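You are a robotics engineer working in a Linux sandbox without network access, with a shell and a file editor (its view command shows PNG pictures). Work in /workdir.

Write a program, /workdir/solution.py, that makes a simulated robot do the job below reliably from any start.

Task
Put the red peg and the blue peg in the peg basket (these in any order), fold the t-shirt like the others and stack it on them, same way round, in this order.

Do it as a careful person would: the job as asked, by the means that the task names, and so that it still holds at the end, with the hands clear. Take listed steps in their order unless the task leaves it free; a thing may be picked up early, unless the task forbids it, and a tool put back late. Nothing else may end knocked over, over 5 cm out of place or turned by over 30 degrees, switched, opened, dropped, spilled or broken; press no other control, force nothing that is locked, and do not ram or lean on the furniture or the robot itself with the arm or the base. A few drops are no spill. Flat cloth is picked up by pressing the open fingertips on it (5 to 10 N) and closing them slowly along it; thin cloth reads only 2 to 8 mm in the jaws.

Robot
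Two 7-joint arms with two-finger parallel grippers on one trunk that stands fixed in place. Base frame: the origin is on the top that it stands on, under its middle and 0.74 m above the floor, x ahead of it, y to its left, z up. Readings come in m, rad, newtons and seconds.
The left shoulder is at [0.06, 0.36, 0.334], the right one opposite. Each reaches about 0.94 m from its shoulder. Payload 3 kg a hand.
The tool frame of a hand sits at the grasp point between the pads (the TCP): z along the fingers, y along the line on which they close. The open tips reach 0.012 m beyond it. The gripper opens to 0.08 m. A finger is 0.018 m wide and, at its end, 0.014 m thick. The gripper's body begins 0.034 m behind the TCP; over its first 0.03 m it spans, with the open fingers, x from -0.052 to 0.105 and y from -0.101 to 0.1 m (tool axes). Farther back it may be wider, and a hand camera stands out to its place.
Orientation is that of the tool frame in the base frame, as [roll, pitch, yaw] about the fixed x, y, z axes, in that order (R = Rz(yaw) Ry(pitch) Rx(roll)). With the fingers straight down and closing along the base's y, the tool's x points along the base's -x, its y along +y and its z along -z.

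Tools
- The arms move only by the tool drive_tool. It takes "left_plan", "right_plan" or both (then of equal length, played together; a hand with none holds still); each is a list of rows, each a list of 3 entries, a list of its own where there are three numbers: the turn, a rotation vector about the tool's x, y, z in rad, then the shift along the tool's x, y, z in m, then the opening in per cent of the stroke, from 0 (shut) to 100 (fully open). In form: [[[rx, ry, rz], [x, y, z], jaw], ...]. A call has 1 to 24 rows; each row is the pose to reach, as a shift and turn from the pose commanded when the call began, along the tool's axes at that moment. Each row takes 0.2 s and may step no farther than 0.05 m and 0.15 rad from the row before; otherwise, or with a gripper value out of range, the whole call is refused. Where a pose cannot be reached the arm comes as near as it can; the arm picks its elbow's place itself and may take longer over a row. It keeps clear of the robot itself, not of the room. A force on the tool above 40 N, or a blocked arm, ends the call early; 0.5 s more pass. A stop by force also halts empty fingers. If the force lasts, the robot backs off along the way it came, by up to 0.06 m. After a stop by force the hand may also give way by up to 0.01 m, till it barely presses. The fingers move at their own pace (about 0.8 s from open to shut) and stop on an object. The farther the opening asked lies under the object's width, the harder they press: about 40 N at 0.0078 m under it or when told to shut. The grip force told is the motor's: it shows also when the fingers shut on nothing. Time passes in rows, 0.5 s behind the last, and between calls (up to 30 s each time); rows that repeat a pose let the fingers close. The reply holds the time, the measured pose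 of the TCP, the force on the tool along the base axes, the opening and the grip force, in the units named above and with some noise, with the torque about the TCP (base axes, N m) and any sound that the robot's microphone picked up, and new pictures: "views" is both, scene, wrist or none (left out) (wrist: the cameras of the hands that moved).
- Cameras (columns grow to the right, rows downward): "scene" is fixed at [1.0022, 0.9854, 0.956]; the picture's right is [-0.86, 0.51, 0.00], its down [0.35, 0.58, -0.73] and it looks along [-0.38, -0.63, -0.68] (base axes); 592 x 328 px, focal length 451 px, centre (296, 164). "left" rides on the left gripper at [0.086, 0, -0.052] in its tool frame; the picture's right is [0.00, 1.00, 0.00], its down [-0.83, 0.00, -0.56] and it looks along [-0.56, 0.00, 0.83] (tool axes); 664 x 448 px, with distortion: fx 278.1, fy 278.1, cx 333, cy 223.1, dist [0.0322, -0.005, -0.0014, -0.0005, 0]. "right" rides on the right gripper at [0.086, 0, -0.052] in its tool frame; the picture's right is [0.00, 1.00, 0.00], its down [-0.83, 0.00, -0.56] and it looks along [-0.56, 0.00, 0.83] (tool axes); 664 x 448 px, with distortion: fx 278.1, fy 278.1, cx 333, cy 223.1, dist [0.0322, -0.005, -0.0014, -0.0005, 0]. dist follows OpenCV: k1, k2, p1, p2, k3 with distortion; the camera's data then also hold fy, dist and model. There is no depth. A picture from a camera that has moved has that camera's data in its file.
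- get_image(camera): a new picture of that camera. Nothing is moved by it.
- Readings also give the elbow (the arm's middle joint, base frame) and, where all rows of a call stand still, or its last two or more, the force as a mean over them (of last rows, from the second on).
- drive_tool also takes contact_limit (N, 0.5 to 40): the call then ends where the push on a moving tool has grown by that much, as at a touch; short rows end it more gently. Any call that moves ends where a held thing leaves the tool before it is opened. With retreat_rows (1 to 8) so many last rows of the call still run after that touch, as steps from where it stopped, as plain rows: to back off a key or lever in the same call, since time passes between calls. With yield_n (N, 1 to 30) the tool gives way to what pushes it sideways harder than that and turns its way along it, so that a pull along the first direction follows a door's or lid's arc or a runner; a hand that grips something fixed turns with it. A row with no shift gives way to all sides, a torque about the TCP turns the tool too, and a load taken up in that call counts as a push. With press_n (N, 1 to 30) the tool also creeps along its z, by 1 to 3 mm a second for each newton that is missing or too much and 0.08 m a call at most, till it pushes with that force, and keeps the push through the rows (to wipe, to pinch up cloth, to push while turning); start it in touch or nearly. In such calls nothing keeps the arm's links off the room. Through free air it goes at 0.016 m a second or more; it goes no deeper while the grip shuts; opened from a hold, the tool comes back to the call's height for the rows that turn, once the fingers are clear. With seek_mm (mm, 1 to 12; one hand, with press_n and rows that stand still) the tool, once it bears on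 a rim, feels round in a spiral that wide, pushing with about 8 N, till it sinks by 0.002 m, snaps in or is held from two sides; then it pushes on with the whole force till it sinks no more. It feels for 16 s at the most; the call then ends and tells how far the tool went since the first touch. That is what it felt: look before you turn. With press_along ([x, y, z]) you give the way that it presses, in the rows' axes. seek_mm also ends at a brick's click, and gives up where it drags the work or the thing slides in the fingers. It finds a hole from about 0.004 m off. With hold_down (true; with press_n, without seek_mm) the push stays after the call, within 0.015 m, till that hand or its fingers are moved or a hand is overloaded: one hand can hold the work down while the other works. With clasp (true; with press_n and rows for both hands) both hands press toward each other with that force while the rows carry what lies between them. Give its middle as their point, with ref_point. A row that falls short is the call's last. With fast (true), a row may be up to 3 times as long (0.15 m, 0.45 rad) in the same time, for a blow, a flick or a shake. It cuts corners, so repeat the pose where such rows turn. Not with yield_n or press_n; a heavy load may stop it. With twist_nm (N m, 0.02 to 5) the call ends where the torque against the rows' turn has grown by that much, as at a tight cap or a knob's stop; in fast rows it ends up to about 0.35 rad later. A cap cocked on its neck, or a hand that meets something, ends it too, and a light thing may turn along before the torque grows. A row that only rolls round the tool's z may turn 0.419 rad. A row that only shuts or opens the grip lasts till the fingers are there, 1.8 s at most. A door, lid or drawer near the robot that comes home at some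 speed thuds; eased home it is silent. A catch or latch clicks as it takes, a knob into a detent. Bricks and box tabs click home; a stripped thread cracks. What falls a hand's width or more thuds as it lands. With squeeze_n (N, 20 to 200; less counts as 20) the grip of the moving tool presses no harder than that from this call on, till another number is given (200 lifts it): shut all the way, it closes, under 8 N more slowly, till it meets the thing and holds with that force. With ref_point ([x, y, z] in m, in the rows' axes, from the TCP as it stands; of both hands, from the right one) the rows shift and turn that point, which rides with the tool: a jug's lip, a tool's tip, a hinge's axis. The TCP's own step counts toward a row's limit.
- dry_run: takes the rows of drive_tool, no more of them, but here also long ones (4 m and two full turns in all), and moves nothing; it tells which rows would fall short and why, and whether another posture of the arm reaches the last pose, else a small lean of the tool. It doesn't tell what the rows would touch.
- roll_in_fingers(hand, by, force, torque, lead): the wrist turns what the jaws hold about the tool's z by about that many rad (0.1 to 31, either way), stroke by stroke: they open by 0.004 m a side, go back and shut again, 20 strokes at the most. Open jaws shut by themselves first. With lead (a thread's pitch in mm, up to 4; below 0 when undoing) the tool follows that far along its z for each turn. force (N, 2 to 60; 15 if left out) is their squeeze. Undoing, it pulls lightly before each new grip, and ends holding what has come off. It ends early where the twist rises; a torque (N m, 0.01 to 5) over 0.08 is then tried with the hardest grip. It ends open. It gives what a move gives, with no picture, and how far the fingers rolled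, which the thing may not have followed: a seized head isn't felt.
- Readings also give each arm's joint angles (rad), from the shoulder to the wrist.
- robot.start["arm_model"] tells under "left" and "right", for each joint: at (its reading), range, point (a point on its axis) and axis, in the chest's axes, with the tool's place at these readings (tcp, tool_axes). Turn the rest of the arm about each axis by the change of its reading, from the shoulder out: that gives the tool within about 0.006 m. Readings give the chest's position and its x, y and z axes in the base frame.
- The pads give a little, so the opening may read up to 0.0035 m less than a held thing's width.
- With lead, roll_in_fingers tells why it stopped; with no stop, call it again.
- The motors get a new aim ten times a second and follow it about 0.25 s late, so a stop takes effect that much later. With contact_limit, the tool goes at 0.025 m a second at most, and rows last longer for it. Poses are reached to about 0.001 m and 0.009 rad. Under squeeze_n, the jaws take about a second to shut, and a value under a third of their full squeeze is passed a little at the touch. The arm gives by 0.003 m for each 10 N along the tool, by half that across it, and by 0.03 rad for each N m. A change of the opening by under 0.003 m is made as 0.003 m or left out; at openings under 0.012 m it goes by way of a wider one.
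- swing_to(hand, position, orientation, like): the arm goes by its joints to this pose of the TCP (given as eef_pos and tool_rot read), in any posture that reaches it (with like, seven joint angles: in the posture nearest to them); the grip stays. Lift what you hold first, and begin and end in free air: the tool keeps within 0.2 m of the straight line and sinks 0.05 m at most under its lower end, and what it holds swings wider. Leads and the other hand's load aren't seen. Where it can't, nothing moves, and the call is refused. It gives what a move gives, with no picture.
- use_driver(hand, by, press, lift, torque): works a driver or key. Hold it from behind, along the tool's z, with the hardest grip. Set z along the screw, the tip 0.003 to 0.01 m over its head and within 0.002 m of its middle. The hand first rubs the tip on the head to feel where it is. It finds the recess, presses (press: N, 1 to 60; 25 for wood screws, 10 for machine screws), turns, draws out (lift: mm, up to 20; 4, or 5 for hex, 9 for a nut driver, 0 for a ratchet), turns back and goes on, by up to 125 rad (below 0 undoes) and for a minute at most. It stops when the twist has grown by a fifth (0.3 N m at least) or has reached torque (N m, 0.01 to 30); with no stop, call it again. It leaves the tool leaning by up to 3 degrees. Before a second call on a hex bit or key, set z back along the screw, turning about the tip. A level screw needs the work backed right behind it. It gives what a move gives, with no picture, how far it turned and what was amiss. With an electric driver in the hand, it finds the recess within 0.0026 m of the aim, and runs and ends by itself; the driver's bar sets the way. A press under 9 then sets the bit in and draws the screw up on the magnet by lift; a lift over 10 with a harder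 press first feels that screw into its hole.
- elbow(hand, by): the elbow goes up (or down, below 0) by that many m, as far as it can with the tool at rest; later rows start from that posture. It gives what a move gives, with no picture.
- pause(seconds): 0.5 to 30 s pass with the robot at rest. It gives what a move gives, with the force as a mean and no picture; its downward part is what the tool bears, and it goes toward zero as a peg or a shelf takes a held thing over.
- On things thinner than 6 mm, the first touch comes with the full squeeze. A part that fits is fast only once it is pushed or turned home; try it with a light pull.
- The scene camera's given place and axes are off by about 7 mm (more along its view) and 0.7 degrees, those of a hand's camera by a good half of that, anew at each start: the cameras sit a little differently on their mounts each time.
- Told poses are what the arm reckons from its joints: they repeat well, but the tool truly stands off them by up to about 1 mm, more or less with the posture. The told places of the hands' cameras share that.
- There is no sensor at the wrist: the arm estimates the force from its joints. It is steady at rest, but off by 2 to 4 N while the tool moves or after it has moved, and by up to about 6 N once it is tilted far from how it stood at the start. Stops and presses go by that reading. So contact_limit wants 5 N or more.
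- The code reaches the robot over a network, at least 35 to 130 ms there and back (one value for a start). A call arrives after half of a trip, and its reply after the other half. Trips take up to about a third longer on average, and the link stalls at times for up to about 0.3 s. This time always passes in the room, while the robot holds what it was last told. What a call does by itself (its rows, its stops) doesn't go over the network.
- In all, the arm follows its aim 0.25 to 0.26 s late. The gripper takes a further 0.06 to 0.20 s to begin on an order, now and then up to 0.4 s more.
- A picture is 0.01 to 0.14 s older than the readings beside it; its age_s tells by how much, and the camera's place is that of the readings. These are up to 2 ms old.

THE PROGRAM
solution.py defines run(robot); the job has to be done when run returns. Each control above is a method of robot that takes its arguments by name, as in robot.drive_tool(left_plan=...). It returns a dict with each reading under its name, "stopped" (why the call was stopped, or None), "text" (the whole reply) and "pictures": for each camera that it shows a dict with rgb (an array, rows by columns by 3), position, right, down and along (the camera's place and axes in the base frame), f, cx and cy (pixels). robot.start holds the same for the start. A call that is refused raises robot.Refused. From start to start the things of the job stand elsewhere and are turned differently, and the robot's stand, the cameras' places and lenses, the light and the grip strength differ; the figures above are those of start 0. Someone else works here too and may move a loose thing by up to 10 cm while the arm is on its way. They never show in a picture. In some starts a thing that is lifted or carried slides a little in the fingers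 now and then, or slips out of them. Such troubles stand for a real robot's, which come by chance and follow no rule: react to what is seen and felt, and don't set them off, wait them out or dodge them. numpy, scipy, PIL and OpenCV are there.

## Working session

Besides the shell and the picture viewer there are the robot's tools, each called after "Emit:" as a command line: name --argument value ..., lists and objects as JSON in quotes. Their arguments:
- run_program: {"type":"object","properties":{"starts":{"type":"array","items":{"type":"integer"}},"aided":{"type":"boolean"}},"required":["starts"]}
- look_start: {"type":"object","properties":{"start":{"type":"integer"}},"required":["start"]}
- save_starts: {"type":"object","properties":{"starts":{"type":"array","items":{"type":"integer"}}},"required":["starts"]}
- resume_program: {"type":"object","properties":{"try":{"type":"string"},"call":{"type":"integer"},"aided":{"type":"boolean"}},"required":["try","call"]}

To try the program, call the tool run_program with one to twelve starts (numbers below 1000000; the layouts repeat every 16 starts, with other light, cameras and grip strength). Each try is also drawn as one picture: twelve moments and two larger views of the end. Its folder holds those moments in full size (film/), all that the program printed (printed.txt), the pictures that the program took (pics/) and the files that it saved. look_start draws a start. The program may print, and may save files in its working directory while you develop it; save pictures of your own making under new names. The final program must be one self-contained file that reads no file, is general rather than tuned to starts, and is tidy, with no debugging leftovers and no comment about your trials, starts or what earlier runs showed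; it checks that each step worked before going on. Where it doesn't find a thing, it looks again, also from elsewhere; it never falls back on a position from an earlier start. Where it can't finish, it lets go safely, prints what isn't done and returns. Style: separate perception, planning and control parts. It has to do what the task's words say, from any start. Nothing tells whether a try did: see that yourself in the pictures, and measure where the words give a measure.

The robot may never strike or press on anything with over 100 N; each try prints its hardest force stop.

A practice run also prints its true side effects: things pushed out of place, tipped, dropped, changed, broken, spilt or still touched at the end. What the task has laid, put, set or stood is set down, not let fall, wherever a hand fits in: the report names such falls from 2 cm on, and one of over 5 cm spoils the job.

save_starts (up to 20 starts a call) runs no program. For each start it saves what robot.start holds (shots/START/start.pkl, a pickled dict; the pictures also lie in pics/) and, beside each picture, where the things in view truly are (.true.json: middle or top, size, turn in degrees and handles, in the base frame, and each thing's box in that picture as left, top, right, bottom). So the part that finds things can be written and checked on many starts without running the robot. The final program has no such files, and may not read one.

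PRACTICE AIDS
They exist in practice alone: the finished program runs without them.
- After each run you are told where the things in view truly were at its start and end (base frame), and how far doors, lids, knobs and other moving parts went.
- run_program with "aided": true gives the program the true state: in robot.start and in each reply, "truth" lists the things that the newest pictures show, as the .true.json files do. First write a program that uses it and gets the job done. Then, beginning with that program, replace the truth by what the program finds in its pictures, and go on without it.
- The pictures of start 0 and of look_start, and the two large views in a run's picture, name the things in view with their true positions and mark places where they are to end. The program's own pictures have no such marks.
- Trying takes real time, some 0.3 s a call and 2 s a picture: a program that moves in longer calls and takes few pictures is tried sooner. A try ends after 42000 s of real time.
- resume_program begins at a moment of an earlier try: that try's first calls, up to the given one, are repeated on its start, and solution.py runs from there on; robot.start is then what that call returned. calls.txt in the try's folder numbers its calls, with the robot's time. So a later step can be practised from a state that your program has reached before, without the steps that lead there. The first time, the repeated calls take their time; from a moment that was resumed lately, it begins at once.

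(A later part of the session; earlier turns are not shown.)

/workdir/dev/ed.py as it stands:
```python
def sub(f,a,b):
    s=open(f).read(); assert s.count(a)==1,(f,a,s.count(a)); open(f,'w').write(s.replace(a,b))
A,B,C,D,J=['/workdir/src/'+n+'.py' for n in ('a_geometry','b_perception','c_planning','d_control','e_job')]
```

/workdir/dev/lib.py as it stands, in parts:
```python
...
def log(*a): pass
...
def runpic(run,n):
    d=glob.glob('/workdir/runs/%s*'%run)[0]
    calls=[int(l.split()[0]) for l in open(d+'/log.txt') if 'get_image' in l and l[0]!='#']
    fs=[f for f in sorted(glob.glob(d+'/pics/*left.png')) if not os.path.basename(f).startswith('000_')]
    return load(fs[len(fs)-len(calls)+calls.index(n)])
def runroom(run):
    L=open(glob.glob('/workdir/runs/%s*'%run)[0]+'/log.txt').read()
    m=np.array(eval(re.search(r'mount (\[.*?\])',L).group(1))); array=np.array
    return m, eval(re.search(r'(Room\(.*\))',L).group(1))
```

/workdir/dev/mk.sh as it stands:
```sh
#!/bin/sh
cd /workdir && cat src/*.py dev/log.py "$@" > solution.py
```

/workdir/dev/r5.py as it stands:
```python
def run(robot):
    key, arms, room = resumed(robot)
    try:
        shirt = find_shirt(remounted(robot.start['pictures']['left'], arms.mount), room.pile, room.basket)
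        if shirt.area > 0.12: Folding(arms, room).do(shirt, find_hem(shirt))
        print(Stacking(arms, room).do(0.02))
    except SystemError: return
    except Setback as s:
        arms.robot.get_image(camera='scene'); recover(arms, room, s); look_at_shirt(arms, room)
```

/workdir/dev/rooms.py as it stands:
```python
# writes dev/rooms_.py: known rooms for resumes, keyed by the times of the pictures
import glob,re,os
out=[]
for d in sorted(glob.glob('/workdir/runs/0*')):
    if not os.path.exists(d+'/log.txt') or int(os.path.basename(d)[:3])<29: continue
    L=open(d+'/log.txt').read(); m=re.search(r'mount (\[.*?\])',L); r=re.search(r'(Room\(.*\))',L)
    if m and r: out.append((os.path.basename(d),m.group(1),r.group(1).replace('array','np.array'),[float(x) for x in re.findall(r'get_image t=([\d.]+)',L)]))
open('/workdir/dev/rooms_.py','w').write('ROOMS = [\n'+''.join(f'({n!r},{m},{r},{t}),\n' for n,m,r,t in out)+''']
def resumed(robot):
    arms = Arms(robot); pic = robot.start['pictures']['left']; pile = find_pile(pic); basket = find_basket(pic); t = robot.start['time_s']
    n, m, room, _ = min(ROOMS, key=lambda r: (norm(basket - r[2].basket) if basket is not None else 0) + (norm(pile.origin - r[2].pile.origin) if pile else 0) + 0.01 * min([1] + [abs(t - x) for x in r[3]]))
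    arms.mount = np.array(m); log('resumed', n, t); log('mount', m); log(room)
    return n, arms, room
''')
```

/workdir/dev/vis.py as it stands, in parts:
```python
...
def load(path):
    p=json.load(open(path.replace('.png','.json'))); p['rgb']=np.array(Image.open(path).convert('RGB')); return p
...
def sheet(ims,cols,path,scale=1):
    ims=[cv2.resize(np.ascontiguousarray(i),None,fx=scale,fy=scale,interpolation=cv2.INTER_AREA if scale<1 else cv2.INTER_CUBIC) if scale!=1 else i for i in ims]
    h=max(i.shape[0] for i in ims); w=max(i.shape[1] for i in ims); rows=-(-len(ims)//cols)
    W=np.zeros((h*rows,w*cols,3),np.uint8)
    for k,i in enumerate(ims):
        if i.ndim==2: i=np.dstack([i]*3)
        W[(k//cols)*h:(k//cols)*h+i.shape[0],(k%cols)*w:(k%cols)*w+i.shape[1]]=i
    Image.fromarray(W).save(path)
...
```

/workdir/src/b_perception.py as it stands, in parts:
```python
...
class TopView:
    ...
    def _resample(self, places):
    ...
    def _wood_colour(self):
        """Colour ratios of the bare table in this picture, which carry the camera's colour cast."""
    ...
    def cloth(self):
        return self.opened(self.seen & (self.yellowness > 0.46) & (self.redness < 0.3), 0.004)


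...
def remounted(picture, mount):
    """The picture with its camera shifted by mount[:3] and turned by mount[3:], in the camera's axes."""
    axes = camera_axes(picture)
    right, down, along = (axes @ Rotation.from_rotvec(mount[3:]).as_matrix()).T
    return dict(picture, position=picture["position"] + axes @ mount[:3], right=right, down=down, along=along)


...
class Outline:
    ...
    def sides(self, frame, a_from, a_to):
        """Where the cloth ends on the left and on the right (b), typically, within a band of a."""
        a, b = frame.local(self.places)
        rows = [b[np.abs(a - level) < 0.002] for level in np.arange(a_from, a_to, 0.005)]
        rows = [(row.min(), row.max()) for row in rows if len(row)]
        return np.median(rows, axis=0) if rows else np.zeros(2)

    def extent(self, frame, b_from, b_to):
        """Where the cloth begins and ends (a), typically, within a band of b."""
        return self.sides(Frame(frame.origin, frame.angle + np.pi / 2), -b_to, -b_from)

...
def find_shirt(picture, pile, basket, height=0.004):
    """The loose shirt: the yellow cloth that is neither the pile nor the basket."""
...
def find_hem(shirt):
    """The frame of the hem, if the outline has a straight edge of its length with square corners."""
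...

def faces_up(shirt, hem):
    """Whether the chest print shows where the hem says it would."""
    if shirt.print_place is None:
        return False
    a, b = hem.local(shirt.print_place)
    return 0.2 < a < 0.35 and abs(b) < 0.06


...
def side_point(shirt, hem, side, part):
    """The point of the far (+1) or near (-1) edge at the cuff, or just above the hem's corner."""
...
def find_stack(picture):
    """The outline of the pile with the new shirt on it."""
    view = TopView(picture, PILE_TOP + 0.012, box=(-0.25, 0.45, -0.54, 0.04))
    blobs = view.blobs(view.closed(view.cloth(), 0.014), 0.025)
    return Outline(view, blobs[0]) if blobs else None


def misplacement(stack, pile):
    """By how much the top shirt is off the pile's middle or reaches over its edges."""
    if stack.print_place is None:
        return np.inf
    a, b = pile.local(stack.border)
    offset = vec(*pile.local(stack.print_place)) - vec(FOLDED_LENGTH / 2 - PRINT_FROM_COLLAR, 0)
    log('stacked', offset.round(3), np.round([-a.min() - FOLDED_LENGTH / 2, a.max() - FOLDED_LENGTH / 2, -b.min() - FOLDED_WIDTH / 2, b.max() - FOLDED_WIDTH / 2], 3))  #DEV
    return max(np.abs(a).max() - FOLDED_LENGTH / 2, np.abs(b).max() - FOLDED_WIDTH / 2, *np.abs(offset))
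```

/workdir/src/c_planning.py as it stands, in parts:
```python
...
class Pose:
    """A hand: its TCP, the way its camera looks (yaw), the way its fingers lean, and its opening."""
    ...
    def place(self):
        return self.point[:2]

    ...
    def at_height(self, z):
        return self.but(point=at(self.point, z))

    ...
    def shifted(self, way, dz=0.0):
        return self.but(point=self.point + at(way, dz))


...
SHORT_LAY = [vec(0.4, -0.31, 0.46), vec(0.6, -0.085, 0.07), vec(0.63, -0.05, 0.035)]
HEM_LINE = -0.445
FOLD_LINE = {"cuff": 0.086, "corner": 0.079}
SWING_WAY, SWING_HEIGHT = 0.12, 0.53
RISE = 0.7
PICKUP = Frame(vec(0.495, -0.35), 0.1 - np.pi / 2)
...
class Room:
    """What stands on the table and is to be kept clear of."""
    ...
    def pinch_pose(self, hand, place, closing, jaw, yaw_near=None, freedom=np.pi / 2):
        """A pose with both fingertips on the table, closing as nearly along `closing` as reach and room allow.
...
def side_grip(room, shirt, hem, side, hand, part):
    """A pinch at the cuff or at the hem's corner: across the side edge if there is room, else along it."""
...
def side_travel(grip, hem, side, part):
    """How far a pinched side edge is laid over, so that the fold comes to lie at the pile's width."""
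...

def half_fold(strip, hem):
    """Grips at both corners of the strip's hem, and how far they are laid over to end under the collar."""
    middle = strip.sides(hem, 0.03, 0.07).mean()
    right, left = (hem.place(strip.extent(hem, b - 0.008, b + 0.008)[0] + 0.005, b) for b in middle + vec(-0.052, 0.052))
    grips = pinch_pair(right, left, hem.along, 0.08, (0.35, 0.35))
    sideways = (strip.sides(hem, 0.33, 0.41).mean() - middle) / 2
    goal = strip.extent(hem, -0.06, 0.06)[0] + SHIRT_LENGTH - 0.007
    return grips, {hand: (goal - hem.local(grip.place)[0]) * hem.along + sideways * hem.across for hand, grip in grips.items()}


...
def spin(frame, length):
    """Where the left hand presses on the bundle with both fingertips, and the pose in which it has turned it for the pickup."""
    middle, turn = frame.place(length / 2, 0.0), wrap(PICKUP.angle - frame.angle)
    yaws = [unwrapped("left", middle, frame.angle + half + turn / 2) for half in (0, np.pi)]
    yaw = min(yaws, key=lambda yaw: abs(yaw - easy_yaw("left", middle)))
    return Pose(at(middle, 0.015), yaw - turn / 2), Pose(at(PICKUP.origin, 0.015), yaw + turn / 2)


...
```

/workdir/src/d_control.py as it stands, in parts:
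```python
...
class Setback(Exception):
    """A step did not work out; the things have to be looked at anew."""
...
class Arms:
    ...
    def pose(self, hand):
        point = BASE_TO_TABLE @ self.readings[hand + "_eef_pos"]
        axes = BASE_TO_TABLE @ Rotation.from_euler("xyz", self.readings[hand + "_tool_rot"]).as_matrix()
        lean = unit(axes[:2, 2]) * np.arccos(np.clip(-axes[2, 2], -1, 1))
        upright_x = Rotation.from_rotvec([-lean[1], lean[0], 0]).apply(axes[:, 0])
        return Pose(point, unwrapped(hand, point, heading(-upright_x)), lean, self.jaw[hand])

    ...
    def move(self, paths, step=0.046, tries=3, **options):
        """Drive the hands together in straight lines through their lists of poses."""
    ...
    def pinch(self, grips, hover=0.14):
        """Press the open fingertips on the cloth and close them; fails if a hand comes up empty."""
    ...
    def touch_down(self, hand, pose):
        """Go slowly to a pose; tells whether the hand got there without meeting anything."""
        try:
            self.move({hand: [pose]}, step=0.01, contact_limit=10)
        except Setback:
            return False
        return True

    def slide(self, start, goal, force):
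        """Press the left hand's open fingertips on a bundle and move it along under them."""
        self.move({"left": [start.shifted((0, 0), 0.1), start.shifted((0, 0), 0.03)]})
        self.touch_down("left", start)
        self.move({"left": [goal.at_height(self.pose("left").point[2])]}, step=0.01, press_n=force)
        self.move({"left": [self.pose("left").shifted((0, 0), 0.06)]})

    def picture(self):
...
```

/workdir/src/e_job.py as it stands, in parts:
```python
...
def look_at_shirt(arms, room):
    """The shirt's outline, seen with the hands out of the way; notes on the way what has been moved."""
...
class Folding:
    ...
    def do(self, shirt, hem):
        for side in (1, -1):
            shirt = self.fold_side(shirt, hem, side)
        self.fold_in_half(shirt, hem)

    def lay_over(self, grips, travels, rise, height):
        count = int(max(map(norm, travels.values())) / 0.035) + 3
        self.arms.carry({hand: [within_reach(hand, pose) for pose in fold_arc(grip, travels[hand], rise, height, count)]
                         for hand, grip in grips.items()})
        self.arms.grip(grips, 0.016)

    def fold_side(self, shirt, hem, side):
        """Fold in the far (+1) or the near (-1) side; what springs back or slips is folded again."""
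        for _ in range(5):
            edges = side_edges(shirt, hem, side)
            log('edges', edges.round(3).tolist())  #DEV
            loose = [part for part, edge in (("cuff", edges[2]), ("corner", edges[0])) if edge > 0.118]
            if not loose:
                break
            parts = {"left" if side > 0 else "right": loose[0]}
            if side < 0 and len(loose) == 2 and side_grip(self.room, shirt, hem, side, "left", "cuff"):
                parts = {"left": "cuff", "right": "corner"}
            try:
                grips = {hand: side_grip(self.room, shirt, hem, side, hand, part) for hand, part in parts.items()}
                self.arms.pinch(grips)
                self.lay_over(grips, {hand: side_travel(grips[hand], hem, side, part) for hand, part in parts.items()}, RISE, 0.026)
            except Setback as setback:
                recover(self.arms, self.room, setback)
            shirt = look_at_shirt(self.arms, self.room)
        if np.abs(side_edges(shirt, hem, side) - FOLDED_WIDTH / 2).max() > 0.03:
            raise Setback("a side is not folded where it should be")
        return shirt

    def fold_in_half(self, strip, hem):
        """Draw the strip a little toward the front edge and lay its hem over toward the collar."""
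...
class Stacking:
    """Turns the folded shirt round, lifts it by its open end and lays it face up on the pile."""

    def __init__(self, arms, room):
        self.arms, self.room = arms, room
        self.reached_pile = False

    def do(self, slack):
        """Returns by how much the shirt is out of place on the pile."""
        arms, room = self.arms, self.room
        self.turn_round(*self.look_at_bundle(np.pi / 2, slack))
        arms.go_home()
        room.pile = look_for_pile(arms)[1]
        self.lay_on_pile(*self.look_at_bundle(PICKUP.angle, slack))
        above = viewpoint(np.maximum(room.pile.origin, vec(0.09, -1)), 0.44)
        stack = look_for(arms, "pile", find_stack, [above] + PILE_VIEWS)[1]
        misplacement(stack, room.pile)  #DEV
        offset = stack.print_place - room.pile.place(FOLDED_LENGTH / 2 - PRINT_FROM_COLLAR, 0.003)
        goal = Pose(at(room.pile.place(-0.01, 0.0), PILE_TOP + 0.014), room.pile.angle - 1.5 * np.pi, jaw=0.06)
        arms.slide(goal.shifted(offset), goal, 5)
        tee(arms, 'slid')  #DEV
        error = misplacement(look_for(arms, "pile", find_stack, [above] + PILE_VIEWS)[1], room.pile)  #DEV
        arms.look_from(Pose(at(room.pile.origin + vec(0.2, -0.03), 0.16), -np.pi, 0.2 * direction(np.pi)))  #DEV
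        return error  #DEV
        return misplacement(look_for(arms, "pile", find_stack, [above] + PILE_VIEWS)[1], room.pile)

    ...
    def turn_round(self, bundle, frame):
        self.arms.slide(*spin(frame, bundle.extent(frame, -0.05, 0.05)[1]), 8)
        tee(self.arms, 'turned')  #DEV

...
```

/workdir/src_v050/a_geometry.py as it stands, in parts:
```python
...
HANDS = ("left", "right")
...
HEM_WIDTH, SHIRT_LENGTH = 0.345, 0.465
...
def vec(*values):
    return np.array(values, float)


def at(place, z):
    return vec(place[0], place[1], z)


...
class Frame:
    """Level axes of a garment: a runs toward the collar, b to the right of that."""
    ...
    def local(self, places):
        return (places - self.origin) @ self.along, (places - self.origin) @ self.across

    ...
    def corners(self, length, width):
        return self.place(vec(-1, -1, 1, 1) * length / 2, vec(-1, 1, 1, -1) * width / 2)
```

View /workdir/view/a.png

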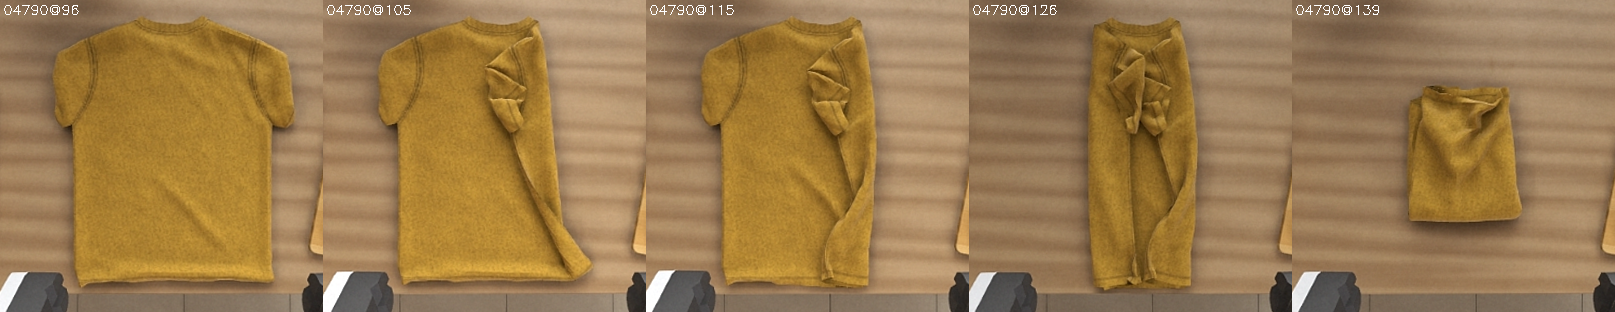

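```bash
cd /workdir && cat dev/sm.sh; sh dev/sm.sh 047_start87 047_start82 047_start85 045_start77 045_start78 045_start80 045_start83 2>&1 | cut -c1-150 | grep -v misfit | head -150
```

```text
#!/bin/sh
for r in "$@"; do echo == $r; grep -E '^#|STOP' $(ls -d /workdir/runs/$r*|head -1)/log.txt | grep -vE ' (side|misfit|lay|mount) |as much as was asked|placed False' | sed -e 's/np.float64//g; s/array//g; s/Frame(origin=//; s/ l:.*STOP/ STOP/; s/placed True.*uneven/un/; s/^# //; s/ up False//; s/ look / /' | cut -c1-110 | tr '\n' ';' ; echo; done
== 047_start87
13 Room(pile=([ 0.0537227 , -0.25059687]), angle=(1.2054428494852152)), basket=([ 0.75388361, -0.20811697]));15 None 0 0 0;21 heap 0 0 0;32 line 1 0 0
== 047_start82
14 Room(pile=([ 0.09382859, -0.24758324]), angle=(1.4888142415881696)), basket=([ 0.81614042, -0.20203627]));16 None 0 0 0;22 heap 0 0 0;33 line 1 0 0
== 047_start85
12 Room(pile=([ 0.08022295, -0.27580292]), angle=(1.5180999588313355)), basket=([ 0.75187891, -0.20743953]));14 None 0 0 0;20 heap 0 0 0;31 line 1 0 0
== 045_start77
12 Room(pile=([ 0.10367839, -0.25579489]), angle=(1.2690456610609777)), basket=([ 0.80000274, -0.21296123]));42 None 0 0 0;48 heap 0 0 0;59 line 1 0 0
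== 045_start78
14 Room(pile=([ 0.10055453, -0.27062017]), angle=(1.814467893304256)), basket=([ 0.79062505, -0.20038417]));44 None 0 0 0;50 heap 0 0 0;61 line 1 0 0;
== 045_start80
13 Room(pile=([ 0.11200008, -0.2735715 ]), angle=(1.428893250219442)), basket=([ 0.81262145, -0.18806382]));44 None 0 0 0;50 heap 0 0 0;61 line 1 0 0;
== 045_start83
13 Room(pile=([ 0.03337787, -0.25766801]), angle=(1.1407280349962896)), basket=([ 0.75014212, -0.1870957 ]));43 None 0 0 0;49 heap 0 0 0;60 line 1 0 0
```

```bash
cd /workdir && cp -r src src_v052 && cat > /tmp/e1.py <<'E'
exec(open('dev/ed.py').read())
sub(D,'''    def slide(self, start, goal, force):
        """Press the left hand's open fingertips on a bundle and move it along under them."""
        self.move({"left": [start.shifted((0, 0), 0.1), start.shifted((0, 0), 0.03)]})
        self.touch_down("left", start)
        self.move({"left": [goal.at_height(self.pose("left").point[2])]}, step=0.01, press_n=force)
        self.move({"left": [self.pose("left").shifted((0, 0), 0.06)]})
''','''    def slide(self, paths, force):
        """Press open fingertips on folded cloth where the paths begin, and take it along under them."""
        self.move({hand: [path[0].shifted((0, 0), dz) for dz in (0.12, 0.03)] for hand, path in paths.items()})
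        for hand, path in paths.items():
            self.touch_down(hand, path[0])
        self.move({hand: [pose.at_height(self.pose(hand).point[2]) for pose in path[1:]] for hand, path in paths.items()},
                  step=0.01, press_n=force)
        self.move({hand: [self.pose(hand).shifted((0, 0), 0.06)] for hand in paths})
''')
sub(C,'''    return Pose(at(middle, 0.015), yaw - turn / 2), Pose(at(PICKUP.origin, 0.015), yaw + turn / 2)
''','''    start = Pose(at(middle, 0.015), yaw - turn / 2)
    return {"left": [start, start.shifted(0.6 * (PICKUP.origin - middle)), Pose(at(PICKUP.origin, 0.015), yaw + turn / 2)]}
''')
sub(C,'''    """Where the left hand presses on the bundle with both fingertips, and the pose in which it has turned it for the pickup."""''','''    """The path on which the left hand slides the bundle clear of the pile and turns it round for the pickup."""''')
sub(C,'''def half_fold(strip, hem):''','''def side_slide(room, hem):
    """Paths on which both hands draw the shirt by its folded near side, till the right one reaches the far side."""
    shift = vec(STRIP_MIDDLE - hem.origin[0], 0.0)
    goals = {hand: room.pinch_pose(hand, hem.place(a, -0.06) + shift, hem.across, 0.02) for hand, a in zip(HANDS, (0.33, 0.05))}
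    return all(goals.values()) and {hand: [goal.shifted(-shift), goal] for hand, goal in goals.items()}


def half_fold(strip, hem):''')
sub(C,'HEM_LINE = -0.445\n','HEM_LINE, STRIP_MIDDLE = -0.445, 0.393\n')
sub(B,'''def faces_up(shirt, hem):''','''def follow_hem(shirt, hem):
    """The frame of the hem after a small shift of the shirt, from the far side seam."""
    levels = np.arange(0.03, 0.23, 0.01)
    seam = stats.theilslopes([shirt.sides(hem, a - 0.004, a + 0.004)[1] for a in levels], levels)
    frame = Frame(hem.place(0.0, seam.intercept - HEM_WIDTH / 2), hem.angle - seam.slope)
    return Frame(frame.place(shirt.extent(frame, 0.04, 0.14)[0], 0.0), frame.angle)


def faces_up(shirt, hem):''')
sub(J,'''        for side in (1, -1):
            shirt = self.fold_side(shirt, hem, side)
        self.fold_in_half(shirt, hem)
''','''        self.fold_side(shirt, hem, -1)
        shirt, hem = self.draw_near(hem)
        self.fold_in_half(self.fold_side(shirt, hem, 1), hem)

    def draw_near(self, hem):
        """Slide the shirt toward the right arm; returns its outline and the frame of its hem afterwards."""
        paths = side_slide(self.room, hem)
        if paths:
            self.arms.slide(paths, 6)
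        shirt = look_at_shirt(self.arms, self.room)
        log('slid', follow_hem(shirt, hem))  #DEV
        return shirt, follow_hem(shirt, hem)
''')
sub(J,'''            parts = {"left" if side > 0 else "right": loose[0]}
            if side < 0 and len(loose) == 2 and side_grip(self.room, shirt, hem, side, "left", "cuff"):
                parts = {"left": "cuff", "right": "corner"}
            try:
                grips = {hand: side_grip(self.room, shirt, hem, side, hand, part) for hand, part in parts.items()}
                self.arms.pinch(grips)
                self.lay_over(grips, {hand: side_travel(grips[hand], hem, side, part) for hand, part in parts.items()}, RISE, 0.026)
''','''            try:
                grips, travels = side_fold(self.room, shirt, hem, side, loose)
                self.arms.pinch(grips)
                self.lay_over(grips, travels, RISE, 0.026)
''')
sub(C,'''def side_slide(room, hem):''','''def side_fold(room, shirt, hem, side, loose):
    """Grips at the loose parts of a side and their travels; two hands, if they get there, keep the seam straight."""
    shares = [dict(zip(HANDS, loose))] * (len(loose) == 2) + [{hand: loose[0]} for hand in HANDS[::side]]
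    for parts in shares:
        grips = {hand: side_grip(room, shirt, hem, side, hand, part) for hand, part in parts.items()}
        if all(grips.values()):
            return grips, {hand: side_travel(grips[hand], hem, side, part) for hand, part in parts.items()}
    return {}, {}


def side_slide(room, hem):''')
sub(J,'''        self.arms.slide(*spin(frame, bundle.extent(frame, -0.05, 0.05)[1]), 8)''','''        self.arms.slide(spin(frame, bundle.extent(frame, -0.05, 0.05)[1]), 8)''')
sub(J,'''        arms.slide(goal.shifted(offset), goal, 5)''','''        arms.slide({"left": [goal.shifted(offset), goal]}, 5)''')
sub(J,'''        offset = stack.print_place - room''','''        if stack.print_place is None:
            raise Setback("the shirt does not lie face up on the pile")
        offset = stack.print_place - room''')
sub(J,'lifts it by its open end and','lifts it by its fold and')
E
python3 /tmp/e1.py; cat > /tmp/t1.py <<'E'
exec(open('/workdir/dev/lib.py').read())
m,room=runroom('047_start90')
sh=find_shirt(remounted(runpic('047_start90',96),m),room.pile,room.basket); hem=find_hem(sh); print(hem, follow_hem(sh,hem))
print([np.round(hem.local(side_point(sh,hem,s,p)),3) for s in (1,-1) for p in ('cuff','corner')])
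P=[(.114,-.274,82),(.105,-.274,104),(.093,-.249,84),(.038,-.259,63),(.061,-.272,90),(.087,-.279,85),(.089,-.249,98),(.06,-.248,67),(.099,-.279,91),(.104,-.245,97),(-.005,-.243,88),(.12,-.269,67),(.084,-.262,84),(.126,-.254,72),(.103,-.270,104),(.018,-.255,104)]
f=lambda g: g and (round(g.yaw,2),g.lean.round(2).tolist())
for i,(u,v,d) in enumerate(P):
    r=Room(Frame(vec(u,v),np.radians(d)),vec(.78,-.2)); h=Frame(vec(r.middle,HEM_LINE),np.pi/2)
    p=side_slide(r,h); h2=Frame(vec(STRIP_MIDDLE,HEM_LINE),np.pi/2)
    print(i,round(r.middle,3),'board',r.pile.corners(.293,.245)[:,0].max().round(3),p and [f(x[1]) for x in p.values()], [f(r.pinch_pose('right',h2.place(0.022,0.169+e),h2.across,0.028,freedom=0.5)) for e in (-0.005,0,0.005,0.015,0.03)] if i==0 else '')
E
python3 /tmp/t1.py
```

```text
Frame(origin=array([ 0.44975927, -0.44479729]), angle=np.float64(1.5782067066601622)) Frame(origin=array([ 0.45150108, -0.44      ]), angle=np.float64(1.5707963946166432))
[array([0.321, 0.215]), array([0.023, 0.174]), array([ 0.322, -0.203]), array([ 0.022, -0.174])]
0 0.467 board 0.256 [(np.float64(-1.57), [-0.0, 0.2]), (np.float64(1.57), [-0.0, 0.0])] [(np.float64(1.57), [0.0, 0.0]), (np.float64(1.57), [-0.0, -0.05]), (np.float64(1.57), [0.06, -0.0]), (np.float64(1.57), [0.12, 0.0]), (np.float64(1.7), [0.14, -0.18])]
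1 0.468 board 0.259 [(np.float64(-1.57), [-0.0, 0.25]), (np.float64(1.57), [-0.06, -0.0])] 
2 0.45 board 0.23 [(np.float64(-1.57), [-0.0, 0.25]), (np.float64(1.57), [-0.0, 0.0])] 
3 0.45 board 0.214 [(np.float64(-1.57), [-0.0, 0.25]), (np.float64(1.57), [-0.0, 0.0])] 
4 0.45 board 0.184 [(np.float64(-1.57), [-0.0, 0.25]), (np.float64(1.57), [-0.0, 0.0])] 
5 0.45 board 0.222 [(np.float64(-1.57), [-0.0, 0.25]), (np.float64(1.57), [-0.0, 0.0])] 
6 0.45 board 0.231 [(np.float64(-1.57), [-0.0, 0.25]), (np.float64(1.57), [-0.0, 0.0])] 
7 0.45 board 0.23 [(np.float64(-1.57), [-0.0, 0.25]), (np.float64(1.57), [-0.0, 0.0])] 
8 0.45 board 0.224 [(np.float64(-1.57), [-0.0, 0.25]), (np.float64(1.57), [-0.0, 0.0])] 
9 0.455 board 0.243 [(np.float64(-1.57), [-0.0, 0.25]), (np.float64(1.57), [-0.0, 0.1])] 
10 0.45 board 0.123 [(np.float64(-1.57), [-0.0, 0.25]), (np.float64(1.57), [-0.0, 0.0])] 
11 0.47 board 0.29 [(np.float64(-1.57), [-0.0, 0.25]), (np.float64(1.57), [-0.0, 0.0])] 
12 0.45 board 0.221 [(np.float64(-1.57), [-0.0, 0.25]), (np.float64(1.57), [-0.0, 0.0])] 
13 0.47 board 0.288 [(np.float64(-1.57), [-0.12, 0.2]), (np.float64(1.57), [-0.0, 0.0])] 
14 0.466 board 0.257 [(np.float64(-1.57), [-0.0, 0.25]), (np.float64(1.57), [-0.06, -0.0])] 
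15 0.45 board 0.172 [(np.float64(-1.57), [-0.0, 0.25]), (np.float64(1.57), [-0.0, 0.0])] 
```

```bash
cd /workdir && cat > /tmp/e1.py <<'E'
exec(open('dev/ed.py').read())
sub(B,'''    """The frame of the hem after a small shift of the shirt, from the far side seam."""
    levels = np.arange(0.03, 0.23, 0.01)
    seam = stats.theilslopes([shirt.sides(hem, a - 0.004, a + 0.004)[1] for a in levels], levels)
    frame = Frame(hem.place(0.0, seam.intercept - HEM_WIDTH / 2), hem.angle - seam.slope)
    return Frame(frame.place(shirt.extent(frame, 0.04, 0.14)[0], 0.0), frame.angle)
''','''    """The frame of the hem after the shirt has been slid sideways, from the far side seam."""
    levels = np.arange(0.03, 0.23, 0.01)
    slope, seam = np.polyfit(levels, [shirt.sides(hem, a - 0.004, a + 0.004)[1] for a in levels], 1)
    return Frame(hem.place(0.0, seam - HEM_WIDTH / 2), hem.angle - slope)
''')
E
python3 /tmp/e1.py; python3 /tmp/t1.py | head -1; python3 dev/rooms.py; sh dev/mk.sh dev/rooms_.py dev/r5.py; python3 -m pyflakes solution.py 2>/dev/null | head
```

```text
Frame(origin=array([ 0.44975927, -0.44479729]), angle=np.float64(1.5782067066601622)) Frame(origin=array([ 0.45057367, -0.44479125]), angle=np.float64(1.5665798550786676))
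```

Emit:
resume_program --try "047_start90" --call 96 --aided true

```text
start 90: the program crashed; ended at 390 s after 87 calls; force stops 0; side effects: none; picture: runs/053_start90/film.png
truly, at the start (base frame, m): red peg middle [0.763, 0.289, 0.018], turned 29.0 degrees; peg basket top [0.708, 0.425, 0.015], turned -146.0 degrees; blue peg middle [0.813, 0.323, 0.018], turned 38.0 degrees; yellow t-shirt middle [0.446, 0.119, 0.035], its own corners (two of the hem, then the upper outer ends) [[0.5, 0.059, 0.002], [0.434, 0.1, 0.001], [0.504, 0.201, 0.001], [0.438, 0.025, 0.003]], the middle of its top edge [0.419, 0.221, 0.002], 17% lying open; peg basket middle [0.708, 0.425, 0.033], turned -146.0 degrees
truly, at the end (base frame, m): red peg middle [0.763, 0.289, 0.018], turned 29.0 degrees; peg basket top [0.708, 0.425, 0.015], turned -146.0 degrees; blue peg middle [0.813, 0.323, 0.018], turned 38.0 degrees; yellow t-shirt middle [0.238, -0.144, 0.057], its own corners (two of the hem, then the upper outer ends) [[0.135, -0.068, 0.059], [0.185, -0.026, 0.038], [0.239, -0.098, 0.064], [0.229, -0.157, 0.064]], the middle of its top edge [0.157, -0.06, 0.062], 22% lying open
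drawn z 0.022 hem [0.003, -0.008, 0.024] [-0.012, -0.01, 0.028] neck [0.003, 0.453, 0.002]
halved z 0.035 hem [0.003, 0.027, 0.011] [-0.016, 0.028, 0.027] neck [0.005, -0.0, 0.001]
turned z 0.188 hem [0.23, -0.105, 0.002] [0.233, -0.114, 0.002] neck [0.238, -0.079, 0.002]
 z 0.33 hem [-0.006, -0.007, 0.102] [0.03, -0.017, 0.096] neck [-0.005, 0.021, 0.113]
 z 0.33 hem [-0.006, -0.009, 0.098] [0.033, -0.008, 0.096] neck [-0.004, 0.026, 0.114]
 z 0.27 hem [-0.018, 0.008, 0.043] [0.035, 0.01, 0.042] neck [0.009, 0.033, 0.059]
 z 0.074 hem [-0.026, 0.212, 0.06] [0.04, 0.211, 0.039] neck [-0.005, 0.205, 0.064]
setback: the shirt does not lie face up on the pile
Traceback (most recent call last):
  File "solution.py", line 1553, in run
    print(Stacking(arms, room).do(0.02))
          ~~~~~~~~~~~~~~~~~~~~~~~^^^^^^
  File "solution.py", line 1409, in do
    raise Setback("the shirt does not lie face up on the pile")
<run_path>.Setback: the shirt does not lie face up on the pile

During handling of the above exception, another exception occurred:

Traceback (most recent call last):
  File "solution.py", line 1556, in run
    arms.robot.get_image(camera='scene'); recover(arms, room, s); look_at_shirt(arms, room)
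                                                                  ~~~~~~~~~~~~~^^^^^^^^^^^^
  File "solution.py", line 1122, in look_at_shirt
    return shirt or look_for(arms, "shirt", lambda seen: find_shirt(seen, room.pile, room.basket), SHIRT_VIEWS)[1]
                    ~~~~~~~~^^^^^^^^^^^^^^^^^^^^^^^^^^^^^^^^^^^^^^^^^^^^^^^^^^^^^^^^^^^^^^^^^^^^^^^^^^^^^^^^^^^
  File "solution.py", line 1076, in look_for
    raise Setback(f"the {name} is nowhere to be seen")
<run_path>.Setback: the shirt is nowhere to be seen
```

```bash
cd /workdir; grep '^#' runs/053_start90/log.txt | cut -c1-160; RES=0.0014 COLS=4 python3 dev/sf.py 053_start90 && cp view/a.png view/b.png; ls runs/053_start90/pics | grep png | tail -22 | tr '\n' ' '; cat dev/zs.py
```

```text
# 0 resumed 047_start90 210.8
# 0 mount [-0.0018, 0.0019, 0.0013, -0.0049, 0.0058, -0.0043]
# 0 Room(pile=Frame(origin=array([-0.00900012, -0.2423587 ]), angle=np.float64(1.525736173782974)), basket=array([ 0.80174712, -0.19973871]))
# 0 misfit 0.043 area 0.167 length 0.552 None
# 0 edges [0.176, 0.174, 0.206]
# 0 side -1 left cuff [ 0.322 -0.204] (np.float64(-1.56), array([-0.  ,  0.25]))
# 0 side -1 right corner [ 0.023 -0.174] (np.float64(1.58), array([-0.,  0.]))
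# 11 edges [0.09, 0.094, 0.087]
# 19 slid Frame(origin=array([ 0.39080947, -0.44513796]), angle=np.float64(1.5776458397033528))
# 19 edges [0.173, 0.173, 0.224]
# 19 side 1 left cuff [0.322 0.225] (np.float64(-1.56), array([0., 0.]))
# 19 side 1 right corner [0.02  0.175] (np.float64(1.58), array([ 0.  , -0.05]))
# 30 edges [0.089, 0.093, 0.092]
# 42 bundle
# 42 size 0.246 0.181 0.177 0.01
# 53 askew
# 53 size 0.243 0.182 0.179 0.08
# 53 lay [0.12  0.45  0.075] 0.228 [0.14, 0.34, 0.46, 0.52, 0.52, 0.46, 0.36]
# 73 setback the shirt does not lie face up on the pile
4
123_left.png 136_left.png 146_left.png 158_left.png 167_scene.png 170_scene.png 173_left.png 180_scene.png 184_left.png 186_left.png 200_scene.png 202_scene.png 204_scene.png 206_scene.png 211_left.png 212_scene.png 214_left.png 216_left.png 218_left.png exec(open('/workdir/dev/lib.py').read())
out=[]
for r in sys.argv[1:]:
  m,room=runroom(r); L=open(glob.glob('/workdir/runs/%s*'%r)[0]+'/log.txt').read()
  last=None; items=[]
  for n,tag in re.findall(r'# (\d+) (edges|bundle|askew|face up|stacked)',L):
    if tag=='edges': last=n; continue
    if tag=='bundle' and last: items.append((last,'strip'))
    items.append((n,tag))
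  for n,tag in items:
    try: p=remounted(runpic(r,int(n)),m)
    except ValueError: continue
    if tag=='stacked':
        o=room.pile.origin; c=Canvas(p,box=(o[0]-0.16,o[0]+0.16,o[1]-0.16,o[1]+0.16),res=0.001,z=0.066); c.line(room.pile.corners(0.228,0.19),closed=True)
    elif tag=='strip':
        o=find_shirt(p,room.pile,room.basket).centre; c=Canvas(p,box=(o[0]-0.16,o[0]+0.16,o[1]-0.256,o[1]+0.256),res=0.0016,z=0.004)
    else:
        sh=find_shirt(p,room.pile,room.basket); o=sh.centre; c=Canvas(p,box=(o[0]-0.16,o[0]+0.16,o[1]-0.16,o[1]+0.16),res=0.001,z=0.012)
    c.text(f'{r[:3]+r[9:]}@{n}'); out.append(c.im)
sheet(out,int(os.environ.get('COLS',5)),'/workdir/view/a.png')
```

View /workdir/view/b.png

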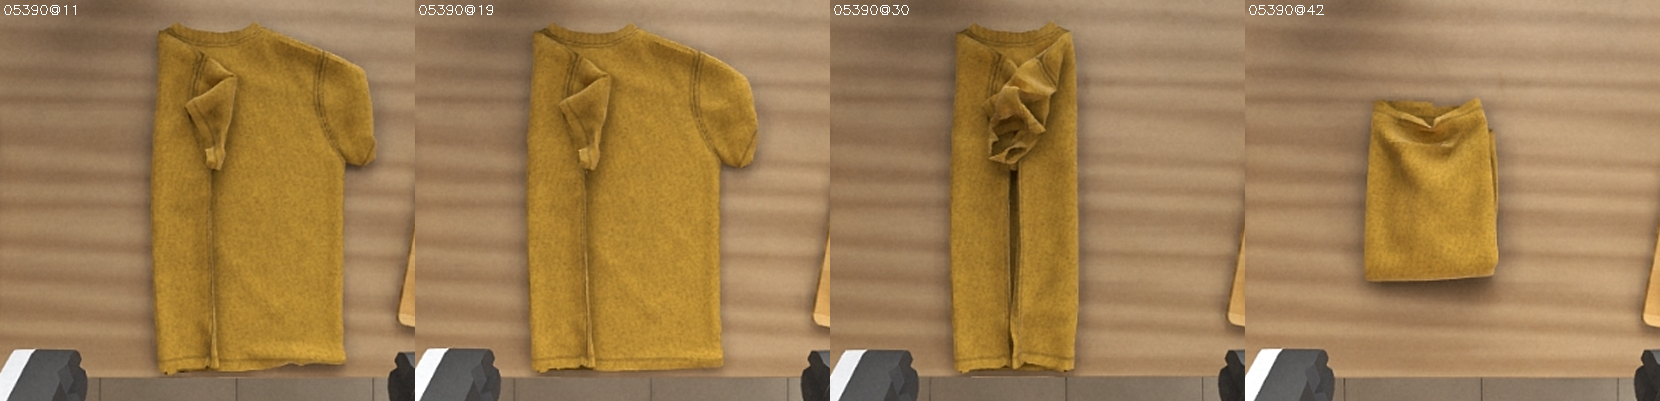

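View /workdir/runs/053_start90/pics/211_left.png

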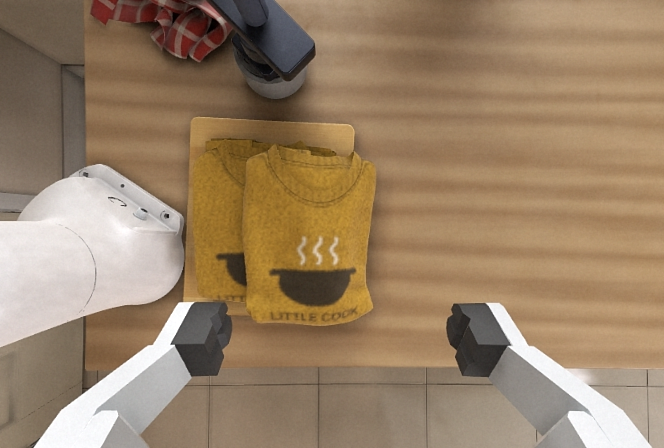

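```bash
cd /workdir && cat > /tmp/t2.py <<'E'
exec(open('/workdir/dev/lib.py').read())
m,room=runroom('053_start90')
p=remounted(load('/workdir/runs/053_start90/pics/211_left.png'),m)
st=find_stack(p); v=st.view
rgb,_=v._resample(v.places)
g=lambda x,lo,hi: np.dstack([np.clip((x-lo)/(hi-lo)*255,0,255)]*3).astype(np.uint8)
ims=[rgb.astype(np.uint8),g(v.yellowness,0,0.8),g(v.cloth()*1.0,0,1),g(st.mask*1.0,0,1)]
sheet([np.ascontiguousarray(i[::-1]) for i in ims],4,'/workdir/view/a.png')
print(v._wood_colour(), np.percentile(v.yellowness[st.mask],[5,25,50,75,95]))
E
python3 /tmp/t2.py
```

```text
(np.float32(0.28174305), np.float32(0.20417666)) [0.35769086 0.55496264 0.61977553 0.64626348 0.66909785]
```

View /workdir/view/a.png

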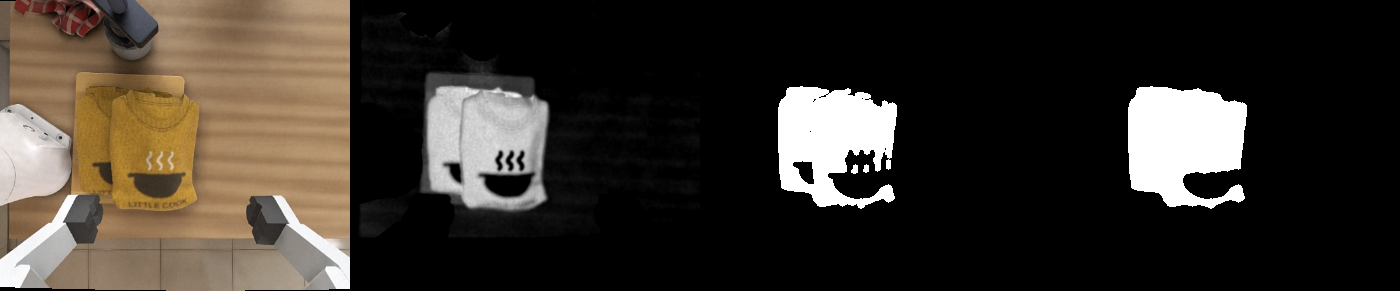

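```bash
cd /workdir && python3 - <<'E'
import json,glob
for s in (0,3,10,13):
  seen=set()
  for f in sorted(glob.glob(f'shots/{s}/pics/*.true.json')):
    d=json.load(open(f))
    for t in d['things']:
        if 'shirt' in t['name'] or 'pile' in t['name'] or 'board' in t['name'] or 'place' in t['name']:
            x={k:v for k,v in t.items() if k not in('box',)}
            if str(x) not in seen: print(s,str(x)[:330]); seen.add(str(x))
    print([k for k in d if k!='things'])
E
```

```text
0 {'name': 'yellow t-shirt', 'centre': [0.446, 0.119, 0.035], 'corners': [[0.475, -0.005, 0.004], [0.537, 0.17, 0.006], [0.424, 0.235, 0.01], [0.359, 0.087, 0.01]], 'top_z': 0.128, 'own_corners': [[0.5, 0.059, 0.002], [0.434, 0.1, 0.001], [0.504, 0.201, 0.001], [0.438, 0.025, 0.003]], 'lies_open': 0.17, 'neck': [0.419, 0.221, 0.00
['time_s']
['time_s']
['time_s']
3 {'name': 'yellow t-shirt', 'centre': [0.473, 0.121, 0.035], 'corners': [[0.496, 0.006, 0.01], [0.56, 0.154, 0.01], [0.444, 0.246, 0.004], [0.382, 0.07, 0.006]], 'top_z': 0.128, 'own_corners': [[0.419, 0.181, 0.002], [0.486, 0.141, 0.001], [0.415, 0.04, 0.001], [0.482, 0.216, 0.003]], 'lies_open': 0.17, 'neck': [0.5, 0.019, 0.002
3 {'name': 'peg board', 'centre': [0.72, 0.361, 0.005], 'size': [0.14, 0.28, 0.01], 'yaw': 57.0, 'tilt': 0, 'foot_top_z': [0.0, 0.01]}
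['time_s']
['time_s']
['time_s']
10 {'name': 'yellow t-shirt', 'centre': [0.446, 0.119, 0.035], 'corners': [[0.475, -0.005, 0.004], [0.537, 0.17, 0.006], [0.424, 0.235, 0.01], [0.359, 0.087, 0.01]], 'top_z': 0.128, 'own_corners': [[0.5, 0.059, 0.002], [0.434, 0.1, 0.001], [0.504, 0.201, 0.001], [0.438, 0.025, 0.003]], 'lies_open': 0.17, 'neck': [0.419, 0.221, 0.00
['time_s']
['time_s']
['time_s']
13 {'name': 'yellow t-shirt', 'centre': [0.446, 0.119, 0.035], 'corners': [[0.475, -0.005, 0.004], [0.537, 0.17, 0.006], [0.424, 0.235, 0.01], [0.359, 0.087, 0.01]], 'top_z': 0.128, 'own_corners': [[0.5, 0.059, 0.002], [0.434, 0.1, 0.001], [0.504, 0.201, 0.001], [0.438, 0.025, 0.003]], 'lies_open': 0.17, 'neck': [0.419, 0.221, 0.00
['time_s']
['time_s']
['time_s']
```

View /workdir/runs/053_start90/film.png

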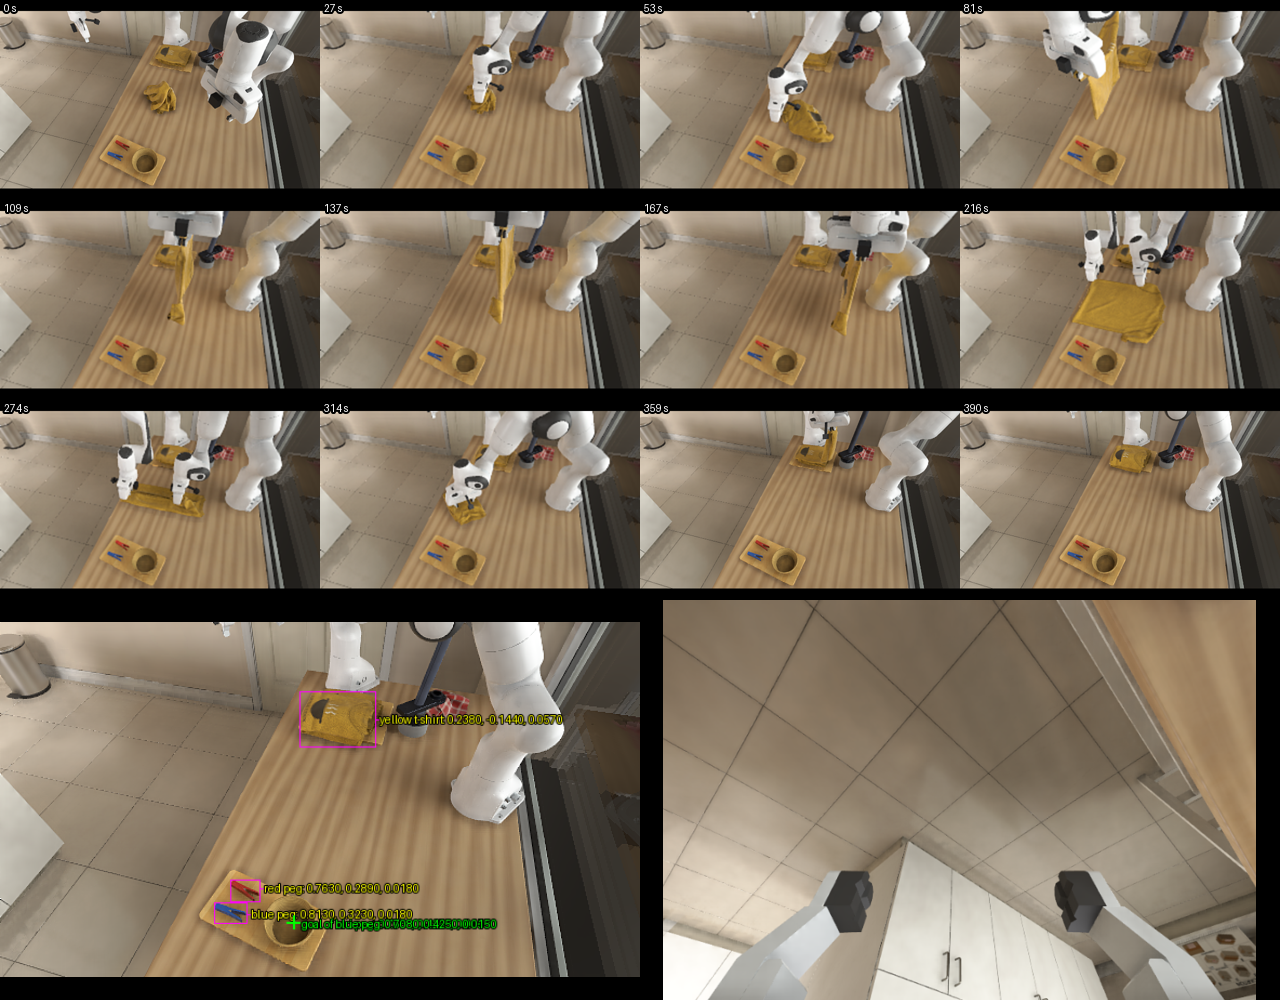

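```bash
cd /workdir && python3 - <<'E'
import json,glob
for s in (0,10,13):
  seen=set()
  for f in sorted(glob.glob(f'shots/{s}/pics/*.true.json')):
    d=json.load(open(f))
    for t in d['things']:
        if 'shirt' not in t['name'] and 'peg' not in t['name']:
            x={k:v for k,v in t.items() if k not in('box',)}
            if str(x) not in seen: print(s,str(x)[:260]); seen.add(str(x))
E
```

```text
(no output)
```

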